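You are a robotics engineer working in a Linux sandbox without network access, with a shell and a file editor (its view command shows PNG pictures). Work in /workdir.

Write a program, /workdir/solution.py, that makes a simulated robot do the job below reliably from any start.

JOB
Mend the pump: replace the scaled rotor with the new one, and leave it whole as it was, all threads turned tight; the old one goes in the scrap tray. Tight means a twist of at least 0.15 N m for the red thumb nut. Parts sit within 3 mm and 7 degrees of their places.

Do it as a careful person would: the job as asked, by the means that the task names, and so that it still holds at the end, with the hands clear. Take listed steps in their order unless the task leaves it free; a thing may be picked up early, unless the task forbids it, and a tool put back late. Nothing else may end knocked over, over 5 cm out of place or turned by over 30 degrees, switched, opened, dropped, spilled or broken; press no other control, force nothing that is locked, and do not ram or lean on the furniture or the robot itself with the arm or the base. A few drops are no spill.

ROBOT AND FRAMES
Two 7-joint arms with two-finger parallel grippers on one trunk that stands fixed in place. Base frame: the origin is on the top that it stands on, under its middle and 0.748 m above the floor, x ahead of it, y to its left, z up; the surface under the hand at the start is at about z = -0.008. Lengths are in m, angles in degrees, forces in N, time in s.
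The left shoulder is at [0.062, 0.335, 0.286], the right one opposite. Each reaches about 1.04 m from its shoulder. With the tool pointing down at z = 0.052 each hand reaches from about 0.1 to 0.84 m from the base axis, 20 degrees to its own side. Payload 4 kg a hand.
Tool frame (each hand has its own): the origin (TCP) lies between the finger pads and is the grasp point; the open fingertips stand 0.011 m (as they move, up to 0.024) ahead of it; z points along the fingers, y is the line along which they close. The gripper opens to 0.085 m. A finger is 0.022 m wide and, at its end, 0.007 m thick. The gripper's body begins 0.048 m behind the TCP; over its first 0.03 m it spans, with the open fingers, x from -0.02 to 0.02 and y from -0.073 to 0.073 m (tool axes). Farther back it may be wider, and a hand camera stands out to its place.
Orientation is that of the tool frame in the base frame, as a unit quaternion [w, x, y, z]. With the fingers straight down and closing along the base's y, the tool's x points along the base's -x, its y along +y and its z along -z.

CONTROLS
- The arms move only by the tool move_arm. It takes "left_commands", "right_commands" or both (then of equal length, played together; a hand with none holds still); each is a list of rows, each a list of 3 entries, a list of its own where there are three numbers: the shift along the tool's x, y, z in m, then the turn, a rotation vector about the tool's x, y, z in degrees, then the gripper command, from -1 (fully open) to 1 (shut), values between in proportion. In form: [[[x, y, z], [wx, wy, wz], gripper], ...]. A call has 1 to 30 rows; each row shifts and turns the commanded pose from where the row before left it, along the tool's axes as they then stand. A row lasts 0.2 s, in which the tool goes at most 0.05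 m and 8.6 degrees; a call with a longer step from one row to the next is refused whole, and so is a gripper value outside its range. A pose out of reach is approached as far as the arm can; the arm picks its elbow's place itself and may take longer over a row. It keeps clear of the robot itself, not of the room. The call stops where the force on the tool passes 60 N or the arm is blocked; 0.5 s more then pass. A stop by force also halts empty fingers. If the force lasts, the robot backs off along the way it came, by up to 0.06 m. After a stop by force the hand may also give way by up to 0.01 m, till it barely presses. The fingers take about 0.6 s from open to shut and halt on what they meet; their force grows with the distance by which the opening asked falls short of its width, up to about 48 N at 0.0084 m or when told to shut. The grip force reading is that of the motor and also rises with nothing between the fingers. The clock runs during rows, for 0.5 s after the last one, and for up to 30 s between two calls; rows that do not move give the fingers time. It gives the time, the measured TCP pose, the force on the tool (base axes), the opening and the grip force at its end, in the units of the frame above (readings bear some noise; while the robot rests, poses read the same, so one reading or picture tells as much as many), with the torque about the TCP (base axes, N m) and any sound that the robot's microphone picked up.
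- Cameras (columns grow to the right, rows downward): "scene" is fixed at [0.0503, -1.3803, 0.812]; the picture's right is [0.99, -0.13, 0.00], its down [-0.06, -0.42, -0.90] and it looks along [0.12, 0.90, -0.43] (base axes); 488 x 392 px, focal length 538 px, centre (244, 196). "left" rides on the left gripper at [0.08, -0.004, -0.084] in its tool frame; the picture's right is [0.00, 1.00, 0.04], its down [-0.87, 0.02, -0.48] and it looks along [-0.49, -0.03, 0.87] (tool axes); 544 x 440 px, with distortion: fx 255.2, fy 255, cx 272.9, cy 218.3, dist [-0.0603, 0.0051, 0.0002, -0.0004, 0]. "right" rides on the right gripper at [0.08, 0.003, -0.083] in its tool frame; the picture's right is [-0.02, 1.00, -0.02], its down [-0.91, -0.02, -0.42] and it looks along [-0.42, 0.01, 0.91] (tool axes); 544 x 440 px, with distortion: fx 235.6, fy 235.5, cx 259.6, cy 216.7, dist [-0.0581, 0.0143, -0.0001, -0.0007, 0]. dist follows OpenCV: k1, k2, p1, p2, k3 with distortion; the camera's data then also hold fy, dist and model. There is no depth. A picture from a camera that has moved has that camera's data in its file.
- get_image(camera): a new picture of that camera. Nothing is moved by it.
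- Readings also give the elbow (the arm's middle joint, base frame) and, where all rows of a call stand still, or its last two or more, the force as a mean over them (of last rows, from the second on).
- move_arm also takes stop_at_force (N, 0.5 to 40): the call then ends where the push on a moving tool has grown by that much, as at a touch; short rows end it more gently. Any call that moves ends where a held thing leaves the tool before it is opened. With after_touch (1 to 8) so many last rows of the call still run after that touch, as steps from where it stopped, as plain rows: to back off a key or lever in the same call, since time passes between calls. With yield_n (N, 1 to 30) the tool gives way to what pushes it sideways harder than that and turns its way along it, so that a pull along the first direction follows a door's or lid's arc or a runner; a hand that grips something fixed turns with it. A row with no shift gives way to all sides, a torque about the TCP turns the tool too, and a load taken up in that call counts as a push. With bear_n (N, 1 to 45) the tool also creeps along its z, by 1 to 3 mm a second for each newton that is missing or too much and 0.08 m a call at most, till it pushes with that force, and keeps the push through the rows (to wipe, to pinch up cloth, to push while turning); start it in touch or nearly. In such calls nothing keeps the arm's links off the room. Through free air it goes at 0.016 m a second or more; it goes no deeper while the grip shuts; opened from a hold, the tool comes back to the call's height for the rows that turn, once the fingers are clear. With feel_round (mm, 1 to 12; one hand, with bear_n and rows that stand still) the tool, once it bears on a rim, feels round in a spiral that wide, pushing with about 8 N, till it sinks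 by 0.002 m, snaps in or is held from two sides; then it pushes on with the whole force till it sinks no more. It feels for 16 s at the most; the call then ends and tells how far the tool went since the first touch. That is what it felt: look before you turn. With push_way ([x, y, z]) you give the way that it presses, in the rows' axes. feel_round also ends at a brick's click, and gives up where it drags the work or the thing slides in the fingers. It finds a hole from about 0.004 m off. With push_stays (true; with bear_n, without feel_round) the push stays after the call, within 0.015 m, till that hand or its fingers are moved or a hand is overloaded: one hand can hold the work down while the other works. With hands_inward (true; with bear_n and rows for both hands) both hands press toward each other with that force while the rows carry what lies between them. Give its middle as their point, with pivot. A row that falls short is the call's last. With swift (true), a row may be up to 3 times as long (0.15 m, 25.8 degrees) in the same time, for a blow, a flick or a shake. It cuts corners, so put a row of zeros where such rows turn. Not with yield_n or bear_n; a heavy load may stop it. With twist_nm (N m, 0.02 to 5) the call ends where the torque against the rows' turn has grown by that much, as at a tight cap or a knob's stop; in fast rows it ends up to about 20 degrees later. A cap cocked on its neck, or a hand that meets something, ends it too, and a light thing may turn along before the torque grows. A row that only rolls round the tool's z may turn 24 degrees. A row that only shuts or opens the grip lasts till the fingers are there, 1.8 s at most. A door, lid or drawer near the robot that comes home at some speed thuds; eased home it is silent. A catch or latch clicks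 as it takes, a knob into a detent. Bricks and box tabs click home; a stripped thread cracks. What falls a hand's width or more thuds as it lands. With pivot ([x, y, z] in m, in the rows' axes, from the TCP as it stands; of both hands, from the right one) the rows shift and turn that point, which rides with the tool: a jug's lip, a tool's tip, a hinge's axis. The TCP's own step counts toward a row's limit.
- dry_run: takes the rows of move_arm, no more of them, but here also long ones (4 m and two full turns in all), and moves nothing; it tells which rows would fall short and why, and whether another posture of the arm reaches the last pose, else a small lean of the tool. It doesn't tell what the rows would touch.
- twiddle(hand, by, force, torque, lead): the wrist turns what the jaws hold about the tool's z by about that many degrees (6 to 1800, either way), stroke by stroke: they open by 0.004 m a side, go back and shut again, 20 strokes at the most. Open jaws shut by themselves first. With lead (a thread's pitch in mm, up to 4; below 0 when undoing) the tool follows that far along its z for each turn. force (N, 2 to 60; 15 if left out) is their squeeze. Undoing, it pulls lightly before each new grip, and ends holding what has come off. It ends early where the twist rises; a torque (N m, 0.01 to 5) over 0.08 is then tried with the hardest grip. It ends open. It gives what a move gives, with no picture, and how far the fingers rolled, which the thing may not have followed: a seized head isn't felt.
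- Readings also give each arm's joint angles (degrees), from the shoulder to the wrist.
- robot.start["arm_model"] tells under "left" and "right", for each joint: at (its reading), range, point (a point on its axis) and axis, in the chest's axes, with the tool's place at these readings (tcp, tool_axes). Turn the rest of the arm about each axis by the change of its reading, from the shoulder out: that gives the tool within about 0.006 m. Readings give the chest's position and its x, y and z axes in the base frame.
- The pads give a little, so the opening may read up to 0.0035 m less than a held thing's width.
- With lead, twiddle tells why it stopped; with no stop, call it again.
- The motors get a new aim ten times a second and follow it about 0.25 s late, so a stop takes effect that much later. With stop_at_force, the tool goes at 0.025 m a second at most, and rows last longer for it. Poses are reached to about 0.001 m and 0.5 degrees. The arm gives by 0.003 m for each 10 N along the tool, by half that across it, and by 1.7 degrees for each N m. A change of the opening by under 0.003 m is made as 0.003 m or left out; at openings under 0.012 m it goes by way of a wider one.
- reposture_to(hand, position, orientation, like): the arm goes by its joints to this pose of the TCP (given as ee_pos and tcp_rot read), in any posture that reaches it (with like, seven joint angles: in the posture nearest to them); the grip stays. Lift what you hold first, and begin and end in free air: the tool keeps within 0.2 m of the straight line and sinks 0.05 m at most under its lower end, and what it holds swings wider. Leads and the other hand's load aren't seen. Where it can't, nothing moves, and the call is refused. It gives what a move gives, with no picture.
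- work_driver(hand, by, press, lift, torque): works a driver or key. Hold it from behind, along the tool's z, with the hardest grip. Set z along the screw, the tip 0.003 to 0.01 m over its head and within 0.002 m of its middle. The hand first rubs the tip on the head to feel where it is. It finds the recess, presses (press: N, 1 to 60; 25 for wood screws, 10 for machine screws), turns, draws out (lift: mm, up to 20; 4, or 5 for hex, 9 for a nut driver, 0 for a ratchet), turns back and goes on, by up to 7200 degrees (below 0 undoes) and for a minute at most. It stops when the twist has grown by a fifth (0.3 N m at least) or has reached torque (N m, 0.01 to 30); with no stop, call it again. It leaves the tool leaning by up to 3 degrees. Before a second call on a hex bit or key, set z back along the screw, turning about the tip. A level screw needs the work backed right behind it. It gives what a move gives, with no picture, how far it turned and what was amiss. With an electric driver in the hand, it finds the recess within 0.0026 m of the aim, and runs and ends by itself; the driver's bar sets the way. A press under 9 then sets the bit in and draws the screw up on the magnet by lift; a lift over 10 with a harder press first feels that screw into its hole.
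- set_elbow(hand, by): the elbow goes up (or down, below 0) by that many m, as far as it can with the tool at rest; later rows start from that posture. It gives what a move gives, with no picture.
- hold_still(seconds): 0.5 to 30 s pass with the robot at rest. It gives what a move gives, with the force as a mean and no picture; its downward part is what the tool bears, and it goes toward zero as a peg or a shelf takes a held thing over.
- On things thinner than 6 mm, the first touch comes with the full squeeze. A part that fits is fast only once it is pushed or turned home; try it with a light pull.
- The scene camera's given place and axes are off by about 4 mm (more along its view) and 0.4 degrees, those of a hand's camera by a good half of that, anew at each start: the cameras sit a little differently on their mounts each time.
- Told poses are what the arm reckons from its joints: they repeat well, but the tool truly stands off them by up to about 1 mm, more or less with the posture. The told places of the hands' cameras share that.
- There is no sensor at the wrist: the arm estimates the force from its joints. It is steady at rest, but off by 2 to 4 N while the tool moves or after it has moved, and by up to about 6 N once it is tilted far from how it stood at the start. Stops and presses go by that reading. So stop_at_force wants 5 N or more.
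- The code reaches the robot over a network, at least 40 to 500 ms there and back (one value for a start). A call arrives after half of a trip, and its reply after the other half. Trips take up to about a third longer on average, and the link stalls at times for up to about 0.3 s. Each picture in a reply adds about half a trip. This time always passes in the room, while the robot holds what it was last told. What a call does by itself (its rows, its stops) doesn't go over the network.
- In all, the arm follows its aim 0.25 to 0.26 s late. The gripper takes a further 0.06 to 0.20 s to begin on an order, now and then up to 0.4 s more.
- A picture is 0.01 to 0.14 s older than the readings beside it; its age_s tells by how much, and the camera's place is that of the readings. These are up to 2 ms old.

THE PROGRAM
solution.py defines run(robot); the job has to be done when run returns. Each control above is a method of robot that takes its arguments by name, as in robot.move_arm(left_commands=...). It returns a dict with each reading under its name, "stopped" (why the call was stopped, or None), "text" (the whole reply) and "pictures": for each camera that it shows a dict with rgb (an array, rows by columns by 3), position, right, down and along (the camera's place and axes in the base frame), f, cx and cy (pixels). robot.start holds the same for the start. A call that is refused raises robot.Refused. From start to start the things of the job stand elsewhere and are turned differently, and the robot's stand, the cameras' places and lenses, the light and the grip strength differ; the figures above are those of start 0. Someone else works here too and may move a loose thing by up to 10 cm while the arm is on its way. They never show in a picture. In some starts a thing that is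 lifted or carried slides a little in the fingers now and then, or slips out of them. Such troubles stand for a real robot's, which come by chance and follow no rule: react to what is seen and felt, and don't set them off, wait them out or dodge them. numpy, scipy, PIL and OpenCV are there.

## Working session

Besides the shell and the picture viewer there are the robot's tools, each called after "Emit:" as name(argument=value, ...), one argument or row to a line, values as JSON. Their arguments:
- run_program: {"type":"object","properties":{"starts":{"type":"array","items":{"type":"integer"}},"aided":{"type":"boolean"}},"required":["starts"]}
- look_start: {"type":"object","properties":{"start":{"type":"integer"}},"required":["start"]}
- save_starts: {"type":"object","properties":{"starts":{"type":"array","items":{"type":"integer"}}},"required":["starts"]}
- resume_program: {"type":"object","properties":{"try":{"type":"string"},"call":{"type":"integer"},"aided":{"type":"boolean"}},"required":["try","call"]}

Start 0 reads:
clock: 0.0
left_ee_pos: [0.5009, 0.44, 0.281]
left_tcp_rot: [-0.001, 0.001, 1.0, 0.002]
left_force: [0.0, -0.1, 0.1]
left_torque: [0.03, -0.01, -0.01]
left_finger_gap: 0.0852
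left_gripper_force: 0.0
left_joint angles: [22.6, 28.1, 57.6, 86.3, -23.7, 78.7, -143.2]
left_elbow: [0.251, 0.26, 0.6539]
right_ee_pos: [0.376, 0.015, 0.3479]
right_tcp_rot: [0.0, 0.0, 1.0, 0.001]
right_force: [-0.1, 0.1, 0.0]
right_torque: [-0.01, 0.0, 0.02]
right_finger_gap: 0.0852
right_gripper_force: 0.1
right_joint angles: [49.4, 21.3, 3.3, 72.3, -1.2, 86.3, 133.7]
right_elbow: [0.1639, -0.217, 0.6782]
chest position: [-0.0, -0.0001, 0.2859]
chest axes: [[1.0, 0.0, 0.0], [0.0, 1.0, 0.0], [0.0, 0.0, 1.0]]
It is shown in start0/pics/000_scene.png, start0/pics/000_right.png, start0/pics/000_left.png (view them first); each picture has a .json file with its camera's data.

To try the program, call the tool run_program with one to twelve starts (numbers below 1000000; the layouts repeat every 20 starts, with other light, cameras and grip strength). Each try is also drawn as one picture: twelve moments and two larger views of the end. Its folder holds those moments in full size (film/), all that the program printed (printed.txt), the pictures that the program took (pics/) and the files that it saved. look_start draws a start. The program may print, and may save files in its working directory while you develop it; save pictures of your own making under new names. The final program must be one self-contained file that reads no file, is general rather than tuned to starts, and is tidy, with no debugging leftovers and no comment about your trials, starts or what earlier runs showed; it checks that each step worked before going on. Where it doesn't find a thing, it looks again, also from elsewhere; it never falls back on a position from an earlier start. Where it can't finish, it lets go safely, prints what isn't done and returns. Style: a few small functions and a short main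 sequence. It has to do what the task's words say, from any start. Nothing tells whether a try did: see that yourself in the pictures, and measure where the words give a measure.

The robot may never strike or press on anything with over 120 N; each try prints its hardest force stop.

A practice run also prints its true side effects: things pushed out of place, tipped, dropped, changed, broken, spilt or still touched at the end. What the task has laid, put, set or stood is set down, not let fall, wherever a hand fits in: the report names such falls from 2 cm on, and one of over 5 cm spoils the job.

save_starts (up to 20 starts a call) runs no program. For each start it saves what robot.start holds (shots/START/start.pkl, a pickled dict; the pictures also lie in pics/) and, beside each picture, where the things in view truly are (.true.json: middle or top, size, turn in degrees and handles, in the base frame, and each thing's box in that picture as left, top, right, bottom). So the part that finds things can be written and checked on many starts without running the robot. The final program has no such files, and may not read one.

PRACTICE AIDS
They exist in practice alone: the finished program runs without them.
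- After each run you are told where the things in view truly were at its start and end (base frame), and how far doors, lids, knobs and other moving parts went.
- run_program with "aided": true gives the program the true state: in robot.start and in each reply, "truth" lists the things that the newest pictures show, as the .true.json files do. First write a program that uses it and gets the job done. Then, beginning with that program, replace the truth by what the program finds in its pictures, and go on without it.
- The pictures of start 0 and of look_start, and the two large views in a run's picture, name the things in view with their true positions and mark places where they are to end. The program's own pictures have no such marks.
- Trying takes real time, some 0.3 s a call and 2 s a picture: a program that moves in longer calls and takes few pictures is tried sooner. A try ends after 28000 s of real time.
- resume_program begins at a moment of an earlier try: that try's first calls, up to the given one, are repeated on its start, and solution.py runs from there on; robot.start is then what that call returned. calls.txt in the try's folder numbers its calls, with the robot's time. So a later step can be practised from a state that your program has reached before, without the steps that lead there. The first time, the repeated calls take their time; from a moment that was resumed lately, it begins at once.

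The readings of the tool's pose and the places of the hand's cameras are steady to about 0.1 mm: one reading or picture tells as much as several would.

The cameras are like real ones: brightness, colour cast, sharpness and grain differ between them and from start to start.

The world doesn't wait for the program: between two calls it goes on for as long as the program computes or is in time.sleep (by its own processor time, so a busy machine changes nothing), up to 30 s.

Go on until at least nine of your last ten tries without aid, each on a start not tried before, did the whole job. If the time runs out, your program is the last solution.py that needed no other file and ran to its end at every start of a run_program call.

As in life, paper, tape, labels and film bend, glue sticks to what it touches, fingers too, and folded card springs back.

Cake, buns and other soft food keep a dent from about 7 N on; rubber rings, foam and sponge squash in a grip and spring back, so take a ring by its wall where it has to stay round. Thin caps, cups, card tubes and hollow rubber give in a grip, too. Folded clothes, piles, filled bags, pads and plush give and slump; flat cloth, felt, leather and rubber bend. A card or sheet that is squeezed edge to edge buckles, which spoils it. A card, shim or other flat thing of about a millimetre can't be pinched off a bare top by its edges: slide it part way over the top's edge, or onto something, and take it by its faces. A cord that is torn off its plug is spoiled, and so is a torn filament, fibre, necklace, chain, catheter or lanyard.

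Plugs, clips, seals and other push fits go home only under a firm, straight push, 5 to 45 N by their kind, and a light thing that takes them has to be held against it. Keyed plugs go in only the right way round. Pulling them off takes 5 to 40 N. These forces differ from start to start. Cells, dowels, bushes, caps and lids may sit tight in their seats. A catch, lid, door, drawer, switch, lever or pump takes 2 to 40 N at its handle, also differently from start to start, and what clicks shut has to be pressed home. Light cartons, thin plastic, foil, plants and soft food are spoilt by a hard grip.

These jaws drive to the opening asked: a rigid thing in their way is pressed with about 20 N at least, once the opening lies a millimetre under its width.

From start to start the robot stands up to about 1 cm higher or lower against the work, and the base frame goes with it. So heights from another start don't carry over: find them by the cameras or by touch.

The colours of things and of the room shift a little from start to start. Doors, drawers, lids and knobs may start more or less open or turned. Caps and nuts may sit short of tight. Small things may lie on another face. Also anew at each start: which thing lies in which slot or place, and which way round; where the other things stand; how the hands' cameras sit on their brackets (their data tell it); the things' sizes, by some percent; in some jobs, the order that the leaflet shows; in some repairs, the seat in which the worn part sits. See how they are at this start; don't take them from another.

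```bash
cd /workdir && ls -laR . | head -50 && cat start0/pics/*.json; nproc; free -g; python3 -V
```

```text
.:
total 16
drwxr-xr-x  4 agent agent 4096 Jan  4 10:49 .
drwxr-xr-x 22 root  root  4096 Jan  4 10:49 ..
drwxr-xr-x  2 agent agent 4096 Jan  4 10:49 pics
drwxr-xr-x  3 agent agent 4096 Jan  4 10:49 start0

./pics:
total 8
drwxr-xr-x 2 agent agent 4096 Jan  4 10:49 .
drwxr-xr-x 4 agent agent 4096 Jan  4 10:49 ..

./start0:
total 12
drwxr-xr-x 3 agent agent 4096 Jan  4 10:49 .
drwxr-xr-x 4 agent agent 4096 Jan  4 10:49 ..
drwxr-xr-x 2 agent agent 4096 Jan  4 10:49 pics

./start0/pics:
total 964
drwxr-xr-x 2 agent agent   4096 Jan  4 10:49 .
drwxr-xr-x 3 agent agent   4096 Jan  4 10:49 ..
-rw-r--r-- 1 agent agent    277 Jan  1  1970 000_left.json
-rw-r--r-- 1 agent agent 351958 Jan  1  1970 000_left.png
-rw-r--r-- 1 agent agent    276 Jan  1  1970 000_right.json
-rw-r--r-- 1 agent agent 320501 Jan  1  1970 000_right.png
-rw-r--r-- 1 agent agent    198 Jan  1  1970 000_scene.json
-rw-r--r-- 1 agent agent 289464 Jan  1  1970 000_scene.png
{"position": [0.4207, 0.4351, 0.3652], "right": [-0.0022, 0.9993, -0.0388], "down": [0.8761, 0.0207, 0.4816], "along": [0.482, -0.033, -0.8755], "f": 255.2, "cx": 272.9, "cy": 218.3, "fy": 255.0, "dist": [-0.0603, 0.0051, 0.0002, -0.0004, 0], "model": "radial", "age_s": 0.042}{"position": [0.297, 0.0182, 0.4298], "right": [0.0177, 0.9997, 0.0195], "down": [0.9073, -0.0242, 0.4198], "along": [0.4201, 0.0103, -0.9075], "f": 235.6, "cx": 259.6, "cy": 216.7, "fy": 235.5, "dist": [-0.0581, 0.0143, -0.0001, -0.0007, 0], "model": "radial", "age_s": 0.05}{"position": [0.0503, -1.3803, 0.812], "right": [0.9915, -0.1303, 0.0], "down": [-0.0556, -0.4226, -0.9046], "along": [0.1179, 0.8969, -0.4263], "f": 538.5, "cx": 244.0, "cy": 196.0, "age_s":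 0.039}2
               total        used        free      shared  buff/cache   available
Mem:               3           0           3           0           0           3
Swap:              0           0           0
Python 3.13.15
```

View /workdir/start0/pics/000_scene.png

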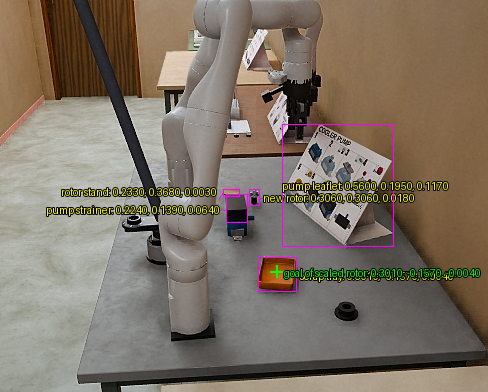

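View /workdir/start0/pics/000_right.png

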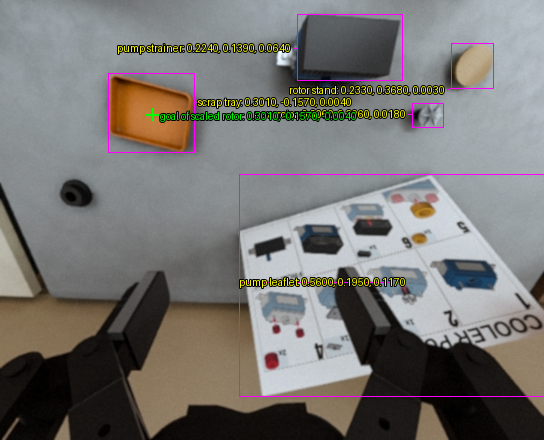

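View /workdir/start0/pics/000_left.png

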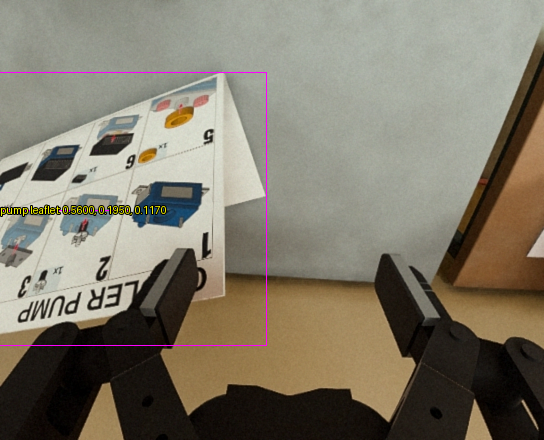

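Emit:
save_starts(
  starts=[0,1,2,3,4,5,6,7,8,9,10,11,12,13,14,15,16,17,18,19],
)

```text
shots/0: start.pkl, pics/000_scene.true.json, pics/000_right.true.json, pics/000_left.true.json
shots/1: start.pkl, pics/000_scene.true.json, pics/000_right.true.json, pics/000_left.true.json
shots/2: start.pkl, pics/000_scene.true.json, pics/000_right.true.json, pics/000_left.true.json
shots/3: start.pkl, pics/000_scene.true.json, pics/000_right.true.json, pics/000_left.true.json
shots/4: start.pkl, pics/000_scene.true.json, pics/000_right.true.json, pics/000_left.true.json
shots/5: start.pkl, pics/000_scene.true.json, pics/000_right.true.json, pics/000_left.true.json
shots/6: start.pkl, pics/000_scene.true.json, pics/000_right.true.json, pics/000_left.true.json
shots/7: start.pkl, pics/000_scene.true.json, pics/000_right.true.json, pics/000_left.true.json
shots/8: start.pkl, pics/000_scene.true.json, pics/000_right.true.json, pics/000_left.true.json
shots/9: start.pkl, pics/000_scene.true.json, pics/000_right.true.json, pics/000_left.true.json
shots/10: start.pkl, pics/000_scene.true.json, pics/000_right.true.json, pics/000_left.true.json
shots/11: start.pkl, 
shots/12: start.pkl, pics/000_scene.true.json, pics/000_right.true.json, pics/000_left.true.json
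shots/13: start.pkl, pics/000_scene.true.json, pics/000_right.true.json, pics/000_left.true.json
shots/14: start.pkl, pics/000_scene.true.json, pics/000_right.true.json, pics/000_left.true.json
shots/15: start.pkl, pics/000_scene.true.json, pics/000_right.true.json, pics/000_left.true.json
shots/16: start.pkl, pics/000_scene.true.json, pics/000_right.true.json, pics/000_left.true.json
shots/17: start.pkl, pics/000_scene.true.json, pics/000_right.true.json, pics/000_left.true.json
shots/18: start.pkl, pics/000_scene.true.json, pics/000_right.true.json, pics/000_left.true.json
shots/19: start.pkl, pics/000_scene.true.json, pics/000_right.true.json, pics/000_left.true.json
```

```bash
cd /workdir && ls -R shots | head -40; cat shots/0/pics/*.true.json
```

```text
shots:
0
1
10
11
12
13
14
15
16
17
18
19
2
3
4
5
6
7
8
9

shots/0:
pics
start.pkl

shots/0/pics:
000_left.json
000_left.png
000_left.true.json
000_right.json
000_right.png
000_right.true.json
000_scene.json
000_scene.png
000_scene.true.json

shots/1:
pics
start.pkl
{"time_s": 0.0, "things": [{"name": "new rotor", "centre": [0.306, 0.306, 0.018], "size": [0.036, 0.036, 0.052], "yaw": -29.0, "tilt": 0, "foot_top_z": [-0.008, 0.044]}, {"name": "pump strainer", "centre": [0.224, 0.139, 0.064], "size": [0.115, 0.06, 0.041], "yaw": -93.0, "tilt": 0, "foot_top_z": [0.043, 0.084]}, {"name": "scrap tray", "top": [0.301, -0.157, -0.004], "size": [0.115, 0.08], "yaw": -106.0}, {"name": "pump leaflet", "centre": [0.56, 0.195, 0.117], "size": [0.397, 0.182, 0.251], "yaw": -73.0, "tilt": 0, "foot_top_z": [-0.008, 0.242], "box": [-10, 72, 266, 345]}, {"name": "rotor stand", "centre": [0.233, 0.368, 0.003], "size": [0.058, 0.058, 0.022], "yaw": -37.0, "tilt": 180, "foot_top_z": [-0.008, 0.013]}, {"name": "scrap tray", "centre":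 [0.301, -0.157, 0.004], "size": [0.129, 0.093, 0.023], "yaw": -106.0, "tilt": 0, "foot_top_z": [-0.008, 0.015]}]}{"time_s": 0.0, "things": [{"name": "new rotor", "centre": [0.306, 0.306, 0.018], "size": [0.036, 0.036, 0.052], "yaw": -29.0, "tilt": 0, "foot_top_z": [-0.008, 0.044], "box": [412, 103, 443, 127]}, {"name": "pump strainer", "centre": [0.224, 0.139, 0.064], "size": [0.115, 0.06, 0.041], "yaw": -93.0, "tilt": 0, "foot_top_z": [0.043, 0.084], "box": [297, 14, 402, 80]}, {"name": "scrap tray", "top": [0.301, -0.157, -0.004], "size": [0.115, 0.08], "yaw": -106.0}, {"name": "pump leaflet", "centre": [0.56, 0.195, 0.117], "size": [0.397, 0.182, 0.251], "yaw": -73.0, "tilt": 0, "foot_top_z": [-0.008, 0.242], "box": [239, 174, 545, 396]}, {"name": "rotor stand", "centre": [0.233, 0.368, 0.003], "size": [0.058, 0.058, 0.022], "yaw": -37.0, "tilt": 180, "foot_top_z": [-0.008, 0.013], "box": [451, 43, 493, 88]}, {"name": "scrap tray", "centre": [0.301, -0.157, 0.004], "size": [0.129, 0.093, 0.023], "yaw": -106.0, "tilt": 0, "foot_top_z": [-0.008, 0.015], "box": [108, 73, 194, 152]}]}{"time_s": 0.0, "things": [{"name": "new rotor", "centre": [0.306, 0.306, 0.018], "size": [0.036, 0.036, 0.052], "yaw": -29.0, "tilt": 0, "foot_top_z": [-0.008, 0.044], "box": [249, 189, 259, 205]}, {"name": "pump strainer", "centre": [0.224, 0.139, 0.064], "size": [0.115, 0.06, 0.041], "yaw": -93.0, "tilt": 0, "foot_top_z": [0.043, 0.084], "box": [226, 194, 247, 222]}, {"name": "scrap tray", "top": [0.301, -0.157, -0.004], "size": [0.115, 0.08], "yaw": -106.0}, {"name": "pump leaflet", "centre": [0.56, 0.195, 0.117], "size": [0.397, 0.182, 0.251], "yaw": -73.0, "tilt": 0, "foot_top_z": [-0.008, 0.242], "box": [282, 124, 393, 246]}, {"name": "rotor stand", "centre": [0.233, 0.368, 0.003], "size":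 [0.058, 0.058, 0.022], "yaw": -37.0, "tilt": 180, "foot_top_z": [-0.008, 0.013], "box": [223, 189, 239, 196]}, {"name": "scrap tray", "centre": [0.301, -0.157, 0.004], "size": [0.129, 0.093, 0.023], "yaw": -106.0, "tilt": 0, "foot_top_z": [-0.008, 0.015], "box": [258, 257, 296, 291]}]}
```

```bash
cd /workdir && ls shots/11 shots/11/pics; cat > lay.py <<'E'
import json,pickle,numpy as np
from PIL import Image
for s in range(20):
    d=pickle.load(open(f'shots/{s}/start.pkl','rb'))
    print(s, d['left_ee_pos'], d['right_ee_pos'])
    try: t=json.load(open(f'shots/{s}/pics/000_scene.true.json'))
    except Exception as e: print(e); continue
    for x in t['things']:
        if 'centre' in x: print('   ',x['name'],x['centre'],x['size'],x['yaw'],x['tilt'],x['foot_top_z'])
d=pickle.load(open(f'shots/0/start.pkl','rb'))
for k,v in d.items():
    if k!='pictures': print(k,':',v)
print({k:list(v) for k,v in d['pictures'].items()})
for cam in ['right','left','scene']:
    ims=[Image.fromarray(pickle.load(open(f'shots/{s}/start.pkl','rb'))['pictures'][cam]['rgb']).resize((400,323)) for s in range(20)]
    M=Image.new('RGB',(2000,323*4))
    for i,im in enumerate(ims): M.paste(im,(i%5*400,i//5*323))
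    M.save(f'pics/m_{cam}.png')
E
python3 lay.py
```

```text
shots/11:
pics
start.pkl

shots/11/pics:
000_left.json
000_left.png
000_right.json
000_right.png
000_scene.json
000_scene.png
0 [0.5009, 0.44, 0.281] [0.376, 0.015, 0.3479]
    new rotor [0.306, 0.306, 0.018] [0.036, 0.036, 0.052] -29.0 0 [-0.008, 0.044]
    pump strainer [0.224, 0.139, 0.064] [0.115, 0.06, 0.041] -93.0 0 [0.043, 0.084]
    pump leaflet [0.56, 0.195, 0.117] [0.397, 0.182, 0.251] -73.0 0 [-0.008, 0.242]
    rotor stand [0.233, 0.368, 0.003] [0.058, 0.058, 0.022] -37.0 180 [-0.008, 0.013]
    scrap tray [0.301, -0.157, 0.004] [0.129, 0.093, 0.023] -106.0 0 [-0.008, 0.015]
1 [0.5083, 0.1932, 0.2683] [0.4396, -0.1333, 0.3028]
    new rotor [0.418, -0.077, 0.021] [0.034, 0.034, 0.05] -25.0 0 [-0.004, 0.046]
    pump cover [0.5, 0.039, 0.064] [0.098, 0.047, 0.022] 5.0 0 [0.053, 0.075]
    pump strainer [0.5, 0.039, 0.065] [0.11, 0.057, 0.039] 5.0 0 [0.045, 0.085]
    pump leaflet [0.539, 0.401, 0.126] [0.41, 0.188, 0.259] -8.0 0 [-0.004, 0.256]
    rotor stand [0.265, 0.002, 0.007] [0.055, 0.055, 0.021] -141.0 0 [-0.004, 0.017]
    scrap tray [0.756, -0.063, 0.008] [0.125, 0.095, 0.025] 43.0 0 [-0.004, 0.021]
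2 [0.4818, 0.2505, 0.3249] [0.4482, -0.1033, 0.2758]
    new rotor [0.277, 0.37, 0.019] [0.034, 0.034, 0.05] 5.0 0 [-0.006, 0.044]
    pump strainer [0.329, 0.065, 0.063] [0.109, 0.056, 0.039] -93.0 0 [0.043, 0.082]
    pump leaflet [0.571, -0.055, 0.119] [0.393, 0.18, 0.248] -104.0 0 [-0.006, 0.243]
    scrap tray [0.326, -0.281, 0.006] [0.129, 0.1, 0.024] -96.0 0 [-0.006, 0.018]
    rotor stand [0.286, 0.289, 0.005] [0.055, 0.055, 0.02] -160.0 180 [-0.006, 0.015]
    black stand [0.481, -0.412, 0.005] [0.055, 0.055, 0.02] -152.0 0 [-0.006, 0.015]
3 [0.4772, 0.2596, 0.3044] [0.4373, -0.1417, 0.3492]
    new rotor [0.243, 0.091, 0.019] [0.035, 0.035, 0.052] -77.0 0 [-0.007, 0.045]
    pump cover [0.552, -0.001, 0.063] [0.101, 0.049, 0.022] 7.0 0 [0.052, 0.074]
    filter ring [0.552, -0.001, 0.067] [0.043, 0.043, 0.018] 7.0 0 [0.058, 0.076]
    pump strainer [0.552, -0.001, 0.064] [0.113, 0.059, 0.041] 7.0 0 [0.044, 0.084]
    pump leaflet [0.625, 0.261, 0.13] [0.433, 0.199, 0.274] 17.0 0 [-0.007, 0.267]
    rotor stand [0.347, -0.082, 0.004] [0.057, 0.057, 0.021] -39.0 0 [-0.007, 0.014]
4 [0.4728, 0.3833, 0.3382] [0.3744, -0.0335, 0.3152]
    new rotor [0.149, 0.258, 0.018] [0.033, 0.033, 0.048] 117.0 0 [-0.006, 0.042]
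    pump strainer [0.305, 0.108, 0.06] [0.105, 0.054, 0.037] -86.0 0 [0.041, 0.079]
    pump leaflet [0.634, -0.027, 0.12] [0.396, 0.182, 0.25] -70.0 0 [-0.006, 0.245]
    scrap tray [0.294, -0.214, 0.006] [0.125, 0.093, 0.024] -129.0 0 [-0.006, 0.018]
    rotor stand [0.197, 0.311, 0.004] [0.052, 0.052, 0.02] -139.0 0 [-0.006, 0.014]
5 [0.4809, 0.2532, 0.3391] [0.3628, -0.1002, 0.3484]
    new rotor [0.174, 0.18, 0.026] [0.038, 0.038, 0.055] 92.0 0 [-0.001, 0.054]
    pump strainer [0.25, 0.065, 0.074] [0.121, 0.062, 0.043] -90.0 0 [0.053, 0.096]
    pump leaflet [0.483, -0.007, 0.14] [0.449, 0.206, 0.284] -87.0 0 [-0.001, 0.282]
    scrap tray [0.118, -0.16, 0.011] [0.121, 0.093, 0.024] -97.0 0 [-0.001, 0.023]
    black stand [0.428, -0.372, 0.01] [0.06, 0.06, 0.023] -162.0 180 [-0.001, 0.021]
6 [0.4486, 0.4788, 0.2734] [0.3763, -0.001, 0.2648]
    new rotor [0.186, 0.145, 0.018] [0.034, 0.034, 0.05] -2.0 0 [-0.007, 0.043]
    pump strainer [0.268, 0.146, 0.062] [0.11, 0.057, 0.039] -92.0 0 [0.042, 0.081]
    pump leaflet [0.498, 0.196, 0.121] [0.407, 0.187, 0.257] -80.0 0 [-0.007, 0.25]
    scrap tray [0.192, -0.118, 0.005] [0.126, 0.099, 0.024] -86.0 0 [-0.007, 0.017]
    rotor stand [0.256, 0.371, 0.003] [0.055, 0.055, 0.021] 160.0 180 [-0.007, 0.013]
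    black stand [0.411, -0.275, 0.003] [0.055, 0.055, 0.021] 118.0 0 [-0.007, 0.013]
7 [0.4409, 0.3183, 0.3368] [0.3735, -0.0473, 0.3012]
    new rotor [0.2, 0.254, 0.025] [0.037, 0.037, 0.054] -171.0 0 [-0.002, 0.052]
    pump strainer [0.304, 0.086, 0.073] [0.12, 0.062, 0.043] -95.0 0 [0.051, 0.094]
    pump leaflet [0.554, 0.085, 0.13] [0.419, 0.192, 0.265] -80.0 0 [-0.002, 0.262]
    rotor stand [0.31, 0.259, 0.009] [0.06, 0.06, 0.022] -172.0 0 [-0.002, 0.02]
    scrap tray [0.21, -0.265, 0.01] [0.124, 0.099, 0.024] -119.0 0 [-0.002, 0.022]
8 [0.4677, 0.2762, 0.285] [0.3741, -0.0371, 0.3534]
    new rotor [0.18, 0.152, 0.015] [0.034, 0.034, 0.05] -9.0 0 [-0.01, 0.04]
    pump strainer [0.276, 0.112, 0.058] [0.109, 0.056, 0.039] -85.0 0 [0.039, 0.078]
    pump leaflet [0.671, 0.104, 0.118] [0.404, 0.185, 0.255] -80.0 0 [-0.01, 0.245]
    rotor stand [0.198, 0.329, 0.0] [0.054, 0.054, 0.02] 164.0 0 [-0.01, 0.011]
    black stand [0.529, -0.239, 0.0] [0.054, 0.054, 0.02] 145.0 180 [-0.01, 0.011]
    scrap tray [0.207, -0.235, 0.002] [0.127, 0.099, 0.024] -116.0 0 [-0.01, 0.015]
9 [0.4325, 0.4545, 0.3262] [0.3766, -0.0034, 0.3098]
    new rotor [0.329, 0.073, 0.022] [0.037, 0.037, 0.054] 34.0 0 [-0.004, 0.049]
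    pump strainer [0.243, 0.189, 0.069] [0.118, 0.061, 0.042] -85.0 0 [0.048, 0.09]
    pump leaflet [0.593, 0.079, 0.12] [0.395, 0.181, 0.249] -64.0 0 [-0.004, 0.245]
    scrap tray [0.302, -0.119, 0.007] [0.129, 0.094, 0.024] -114.0 0 [-0.004, 0.019]
    black stand [0.524, -0.144, 0.007] [0.059, 0.059, 0.022] 177.0 0 [-0.004, 0.018]
    rotor stand [0.16, 0.43, 0.007] [0.059, 0.059, 0.022] -159.0 0 [-0.004, 0.018]
10 [0.4154, 0.1969, 0.3433] [0.4348, -0.1482, 0.3015]
    new rotor [0.268, 0.187, 0.024] [0.033, 0.033, 0.048] 68.0 0 [0.0, 0.047]
    pump strainer [0.239, 0.047, 0.065] [0.105, 0.054, 0.037] -87.0 0 [0.047, 0.084]
    pump leaflet [0.558, -0.093, 0.131] [0.417, 0.191, 0.263] -92.0 0 [0.0, 0.263]
    scrap tray [0.368, -0.209, 0.012] [0.128, 0.093, 0.024] -70.0 0 [0.0, 0.024]
    black stand [0.429, -0.366, 0.01] [0.052, 0.052, 0.02] 172.0 0 [0.0, 0.019]
    rotor stand [0.164, 0.265, 0.01] [0.052, 0.052, 0.02] -143.0 0 [0.0, 0.019]
11 [0.4071, 0.2136, 0.3491] [0.4404, -0.1326, 0.2718]
[Errno 2] No such file or directory: 'shots/11/pics/000_scene.true.json'
12 [0.4335, 0.1537, 0.2994] [0.4936, -0.2273, 0.2911]
    new rotor [0.558, 0.093, 0.022] [0.034, 0.034, 0.049] -113.0 0 [-0.002, 0.047]
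    pump cover [0.49, -0.003, 0.064] [0.096, 0.046, 0.021] 179.0 0 [0.054, 0.075]
    filter ring [0.49, -0.003, 0.068] [0.04, 0.04, 0.017] 179.0 0 [0.059, 0.077]
    pump strainer [0.49, -0.003, 0.065] [0.108, 0.056, 0.039] 179.0 0 [0.046, 0.085]
    pump leaflet [0.385, -0.291, 0.123] [0.397, 0.182, 0.251] 158.0 0 [-0.002, 0.248]
    scrap tray [0.265, 0.045, 0.01] [0.122, 0.094, 0.024] -179.0 0 [-0.002, 0.022]
    rotor stand [0.714, 0.043, 0.008] [0.054, 0.054, 0.02] 52.0 0 [-0.002, 0.018]
13 [0.4882, 0.3935, 0.316] [0.4543, -0.0716, 0.2752]
    new rotor [0.374, 0.192, 0.023] [0.034, 0.034, 0.05] -175.0 0 [-0.002, 0.048]
    pump strainer [0.298, 0.125, 0.067] [0.11, 0.057, 0.039] -89.0 0 [0.047, 0.086]
    scrap tray [0.264, -0.166, 0.01] [0.127, 0.093, 0.025] -126.0 0 [-0.002, 0.022]
    pump leaflet [0.646, 0.179, 0.122] [0.393, 0.18, 0.248] -104.0 0 [-0.002, 0.246]
    black stand [0.571, -0.284, 0.008] [0.055, 0.055, 0.021] -134.0 0 [-0.002, 0.018]
    rotor stand [0.257, 0.351, 0.008] [0.055, 0.055, 0.021] 19.0 180 [-0.002, 0.018]
14 [0.4648, 0.2821, 0.2782] [0.4534, -0.0778, 0.3095]
    new rotor [0.345, 0.064, 0.02] [0.033, 0.033, 0.048] -96.0 0 [-0.004, 0.044]
    pump strainer [0.235, 0.106, 0.062] [0.105, 0.055, 0.038] -97.0 0 [0.043, 0.081]
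    pump leaflet [0.596, 0.042, 0.121] [0.397, 0.182, 0.251] -85.0 0 [-0.004, 0.247]
    rotor stand [0.289, 0.309, 0.006] [0.053, 0.053, 0.02] 121.0 0 [-0.004, 0.015]
    scrap tray [0.27, -0.208, 0.007] [0.125, 0.098, 0.023] -108.0 0 [-0.004, 0.019]
    black stand [0.359, -0.378, 0.006] [0.053, 0.053, 0.02] 177.0 0 [-0.004, 0.015]
15 [0.4626, 0.285, 0.3482] [0.4509, -0.0883, 0.3007]
    new rotor [0.338, 0.157, 0.017] [0.034, 0.034, 0.05] 171.0 0 [-0.008, 0.042]
    pump strainer [0.291, 0.046, 0.061] [0.11, 0.057, 0.039] -92.0 0 [0.041, 0.081]
    pump leaflet [0.533, 0.106, 0.122] [0.41, 0.188, 0.259] -77.0 0 [-0.008, 0.251]
    black stand [0.535, -0.348, 0.002] [0.055, 0.055, 0.021] 137.0 0 [-0.008, 0.013]
    scrap tray [0.182, -0.004, 0.004] [0.121, 0.097, 0.024] -91.0 0 [-0.008, 0.016]
    rotor stand [0.24, 0.264, 0.002] [0.055, 0.055, 0.021] 163.0 0 [-0.008, 0.013]
16 [0.4122, 0.2037, 0.3764] [0.36, -0.1107, 0.3782]
    new rotor [0.351, -0.1, 0.027] [0.037, 0.037, 0.055] -142.0 0 [-0.001, 0.054]
    pump cover [0.487, 0.028, 0.073] [0.107, 0.051, 0.024] 4.0 0 [0.061, 0.085]
    pump strainer [0.487, 0.028, 0.074] [0.12, 0.062, 0.043] 4.0 0 [0.053, 0.096]
    pump leaflet [0.559, 0.347, 0.122] [0.389, 0.178, 0.246] 16.0 0 [-0.001, 0.245]
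    rotor stand [0.331, 0.045, 0.01] [0.06, 0.06, 0.022] -31.0 0 [-0.001, 0.022]
17 [0.4673, 0.2779, 0.2699] [0.4454, -0.1138, 0.313]
    new rotor [0.672, 0.064, 0.024] [0.034, 0.034, 0.049] -120.0 0 [-0.001, 0.048]
    pump cover [0.499, 0.043, 0.066] [0.096, 0.046, 0.021] 7.0 0 [0.055, 0.076]
    filter ring [0.499, 0.043, 0.069] [0.04, 0.04, 0.017] 7.0 0 [0.061, 0.078]
    pump strainer [0.499, 0.043, 0.067] [0.108, 0.056, 0.038] 7.0 0 [0.047, 0.086]
    pump leaflet [0.545, 0.289, 0.127] [0.403, 0.185, 0.255] 24.0 0 [-0.001, 0.254]
    rotor stand [0.339, 0.026, 0.009] [0.054, 0.054, 0.02] -128.0 0 [-0.001, 0.019]
18 [0.4394, 0.1357, 0.3484] [0.4089, -0.2098, 0.3558]
    new rotor [0.223, 0.055, 0.021] [0.037, 0.037, 0.053] 148.0 0 [-0.005, 0.048]
    pump cover [0.343, -0.013, 0.067] [0.105, 0.05, 0.023] 6.0 0 [0.055, 0.078]
    pump strainer [0.343, -0.013, 0.068] [0.117, 0.061, 0.042] 6.0 0 [0.047, 0.089]
    pump leaflet [0.406, 0.284, 0.119] [0.393, 0.18, 0.248] 19.0 0 [-0.005, 0.243]
    scrap tray [0.606, -0.049, 0.007] [0.13, 0.094, 0.024] 38.0 0 [-0.005, 0.019]
19 [0.5031, 0.3736, 0.3099] [0.3652, -0.0891, 0.3589]
    new rotor [0.426, 0.213, 0.02] [0.034, 0.034, 0.05] -18.0 0 [-0.005, 0.045]
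    pump strainer [0.288, 0.067, 0.064] [0.11, 0.057, 0.039] -89.0 0 [0.044, 0.084]
    pump leaflet [0.563, -0.064, 0.126] [0.414, 0.19, 0.262] -90.0 0 [-0.005, 0.257]
    scrap tray [0.297, -0.103, 0.007] [0.122, 0.096, 0.025] -79.0 0 [-0.005, 0.02]
    rotor stand [0.324, 0.256, 0.005] [0.055, 0.055, 0.021] 141.0 180 [-0.005, 0.016]
stopped : None
text : clock: 0.0
left_ee_pos: [0.5009, 0.44, 0.281]
left_tcp_rot: [-0.001, 0.001, 1.0, 0.002]
left_force: [0.0, -0.1, 0.1]
left_torque: [0.03, -0.01, -0.01]
left_finger_gap: 0.0852
left_gripper_force: 0.0
left_joint angles: [22.6, 28.1, 57.6, 86.3, -23.7, 78.7, -143.2]
left_elbow: [0.251, 0.26, 0.6539]
right_ee_pos: [0.376, 0.015, 0.3479]
right_tcp_rot: [0.0, 0.0, 1.0, 0.001]
right_force: [-0.1, 0.1, 0.0]
right_torque: [-0.01, 0.0, 0.02]
right_finger_gap: 0.0852
right_gripper_force: 0.1
right_joint angles: [49.4, 21.3, 3.3, 72.3, -1.2, 86.3, 133.7]
right_elbow: [0.1639, -0.217, 0.6782]
chest position: [-0.0, -0.0001, 0.2859]
chest axes: [[1.0, 0.0, 0.0], [0.0, 1.0, 0.0], [0.0, 0.0, 1.0]]
clock : 0.0
left_ee_pos : [0.5009, 0.44, 0.281]
left_tcp_rot : [-0.001, 0.001, 1.0, 0.002]
left_force : [0.0, -0.1, 0.1]
left_torque : [0.03, -0.01, -0.01]
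left_finger_gap : 0.0852
left_gripper_force : 0.0
left_joint angles : [22.6, 28.1, 57.6, 86.3, -23.7, 78.7, -143.2]
left_elbow : [0.251, 0.26, 0.6539]
right_ee_pos : [0.376, 0.015, 0.3479]
right_tcp_rot : [0.0, 0.0, 1.0, 0.001]
right_force : [-0.1, 0.1, 0.0]
right_torque : [-0.01, 0.0, 0.02]
right_finger_gap : 0.0852
right_gripper_force : 0.1
right_joint angles : [49.4, 21.3, 3.3, 72.3, -1.2, 86.3, 133.7]
right_elbow : [0.1639, -0.217, 0.6782]
chest position : [-0.0, -0.0001, 0.2859]
chest axes : [[1.0, 0.0, 0.0], [0.0, 1.0, 0.0], [0.0, 0.0, 1.0]]
arm_model : {'left': {'at': [22.55, 28.1, 57.63, 86.33, -23.73, 78.69, -143.24], 'range': [[-175.0, 175.0], [-126.0, 126.0], [-175.0, 175.0], [2.0, 145.0], [-175.0, 175.0], [-117.0, 117.0], [-175.0, 175.0]], 'point': [[0.06, 0.33, -0.1283], [0.0621, 0.335, 0.0], [0.156, 0.3028, 0.1856], [0.2506, 0.2599, 0.3687], [0.4176, 0.3771, 0.3254], [0.501, 0.439, 0.3048], [0.5009, 0.4394, 0.1373]], 'axis': [[0.0, 0.0, -1.0], [0.3835, 0.9235, 0.0], [0.435, -0.1807, 0.8821], [-0.4828, 0.7802, 0.3979], [0.7864, 0.5861, -0.1951], [-0.5971, 0.8022, 0.0035], [-0.0012, 0.0034, -1.0]], 'slides': [False, False, False, False, False, False, False], 'tcp': [0.5007, 0.4399, -0.0047], 'tool_axes': [[-1.0, 0.0018, 0.0013], [0.0018, 1.0, 0.0034], [-0.0012, 0.0034, -1.0]]}, 'right': {'at': [49.42, 21.34, 3.26, 72.34, -1.2, 86.29, 133.71], 'range': [[-175.0, 175.0], [-126.0, 126.0], [-175.0, 175.0], [2.0, 145.0], [-175.0, 175.0], [-117.0, 117.0], [-175.0, 175.0]], 'point': [[0.06, -0.33, -0.1283], [0.0641, -0.3335, 0.0], [0.1187, -0.2795, 0.196], [0.1639, -0.217, 0.3918], [0.303, -0.0622, 0.3784], [0.3759, 0.0144, 0.3717], [0.3759, 0.0147, 0.2043]], 'axis': [[0.0, 0.0, 1.0], [-0.7594, 0.6506, 0.0], [-0.2368, -0.2764, -0.9314], [-0.7237, 0.6898, -0.0207], [-0.6895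, -0.7215, 0.0635], [-0.723, 0.6909, 0.0003], [-0.0006, -0.001, 1.0]], 'slides': [False, False, False, False, False, False, False], 'tcp': [0.376, 0.0148, 0.0622], 'tool_axes': [[-1.0, -0.0001, -0.0006], [-0.0001, 1.0, 0.001], [0.0006, 0.001, -1.0]]}}
{'scene': ['position', 'right', 'down', 'along', 'f', 'cx', 'cy', 'age_s', 'rgb'], 'right': ['position', 'right', 'down', 'along', 'f', 'cx', 'cy', 'fy', 'dist', 'model', 'age_s', 'rgb'], 'left': ['position', 'right', 'down', 'along', 'f', 'cx', 'cy', 'fy', 'dist', 'model', 'age_s', 'rgb']}
```

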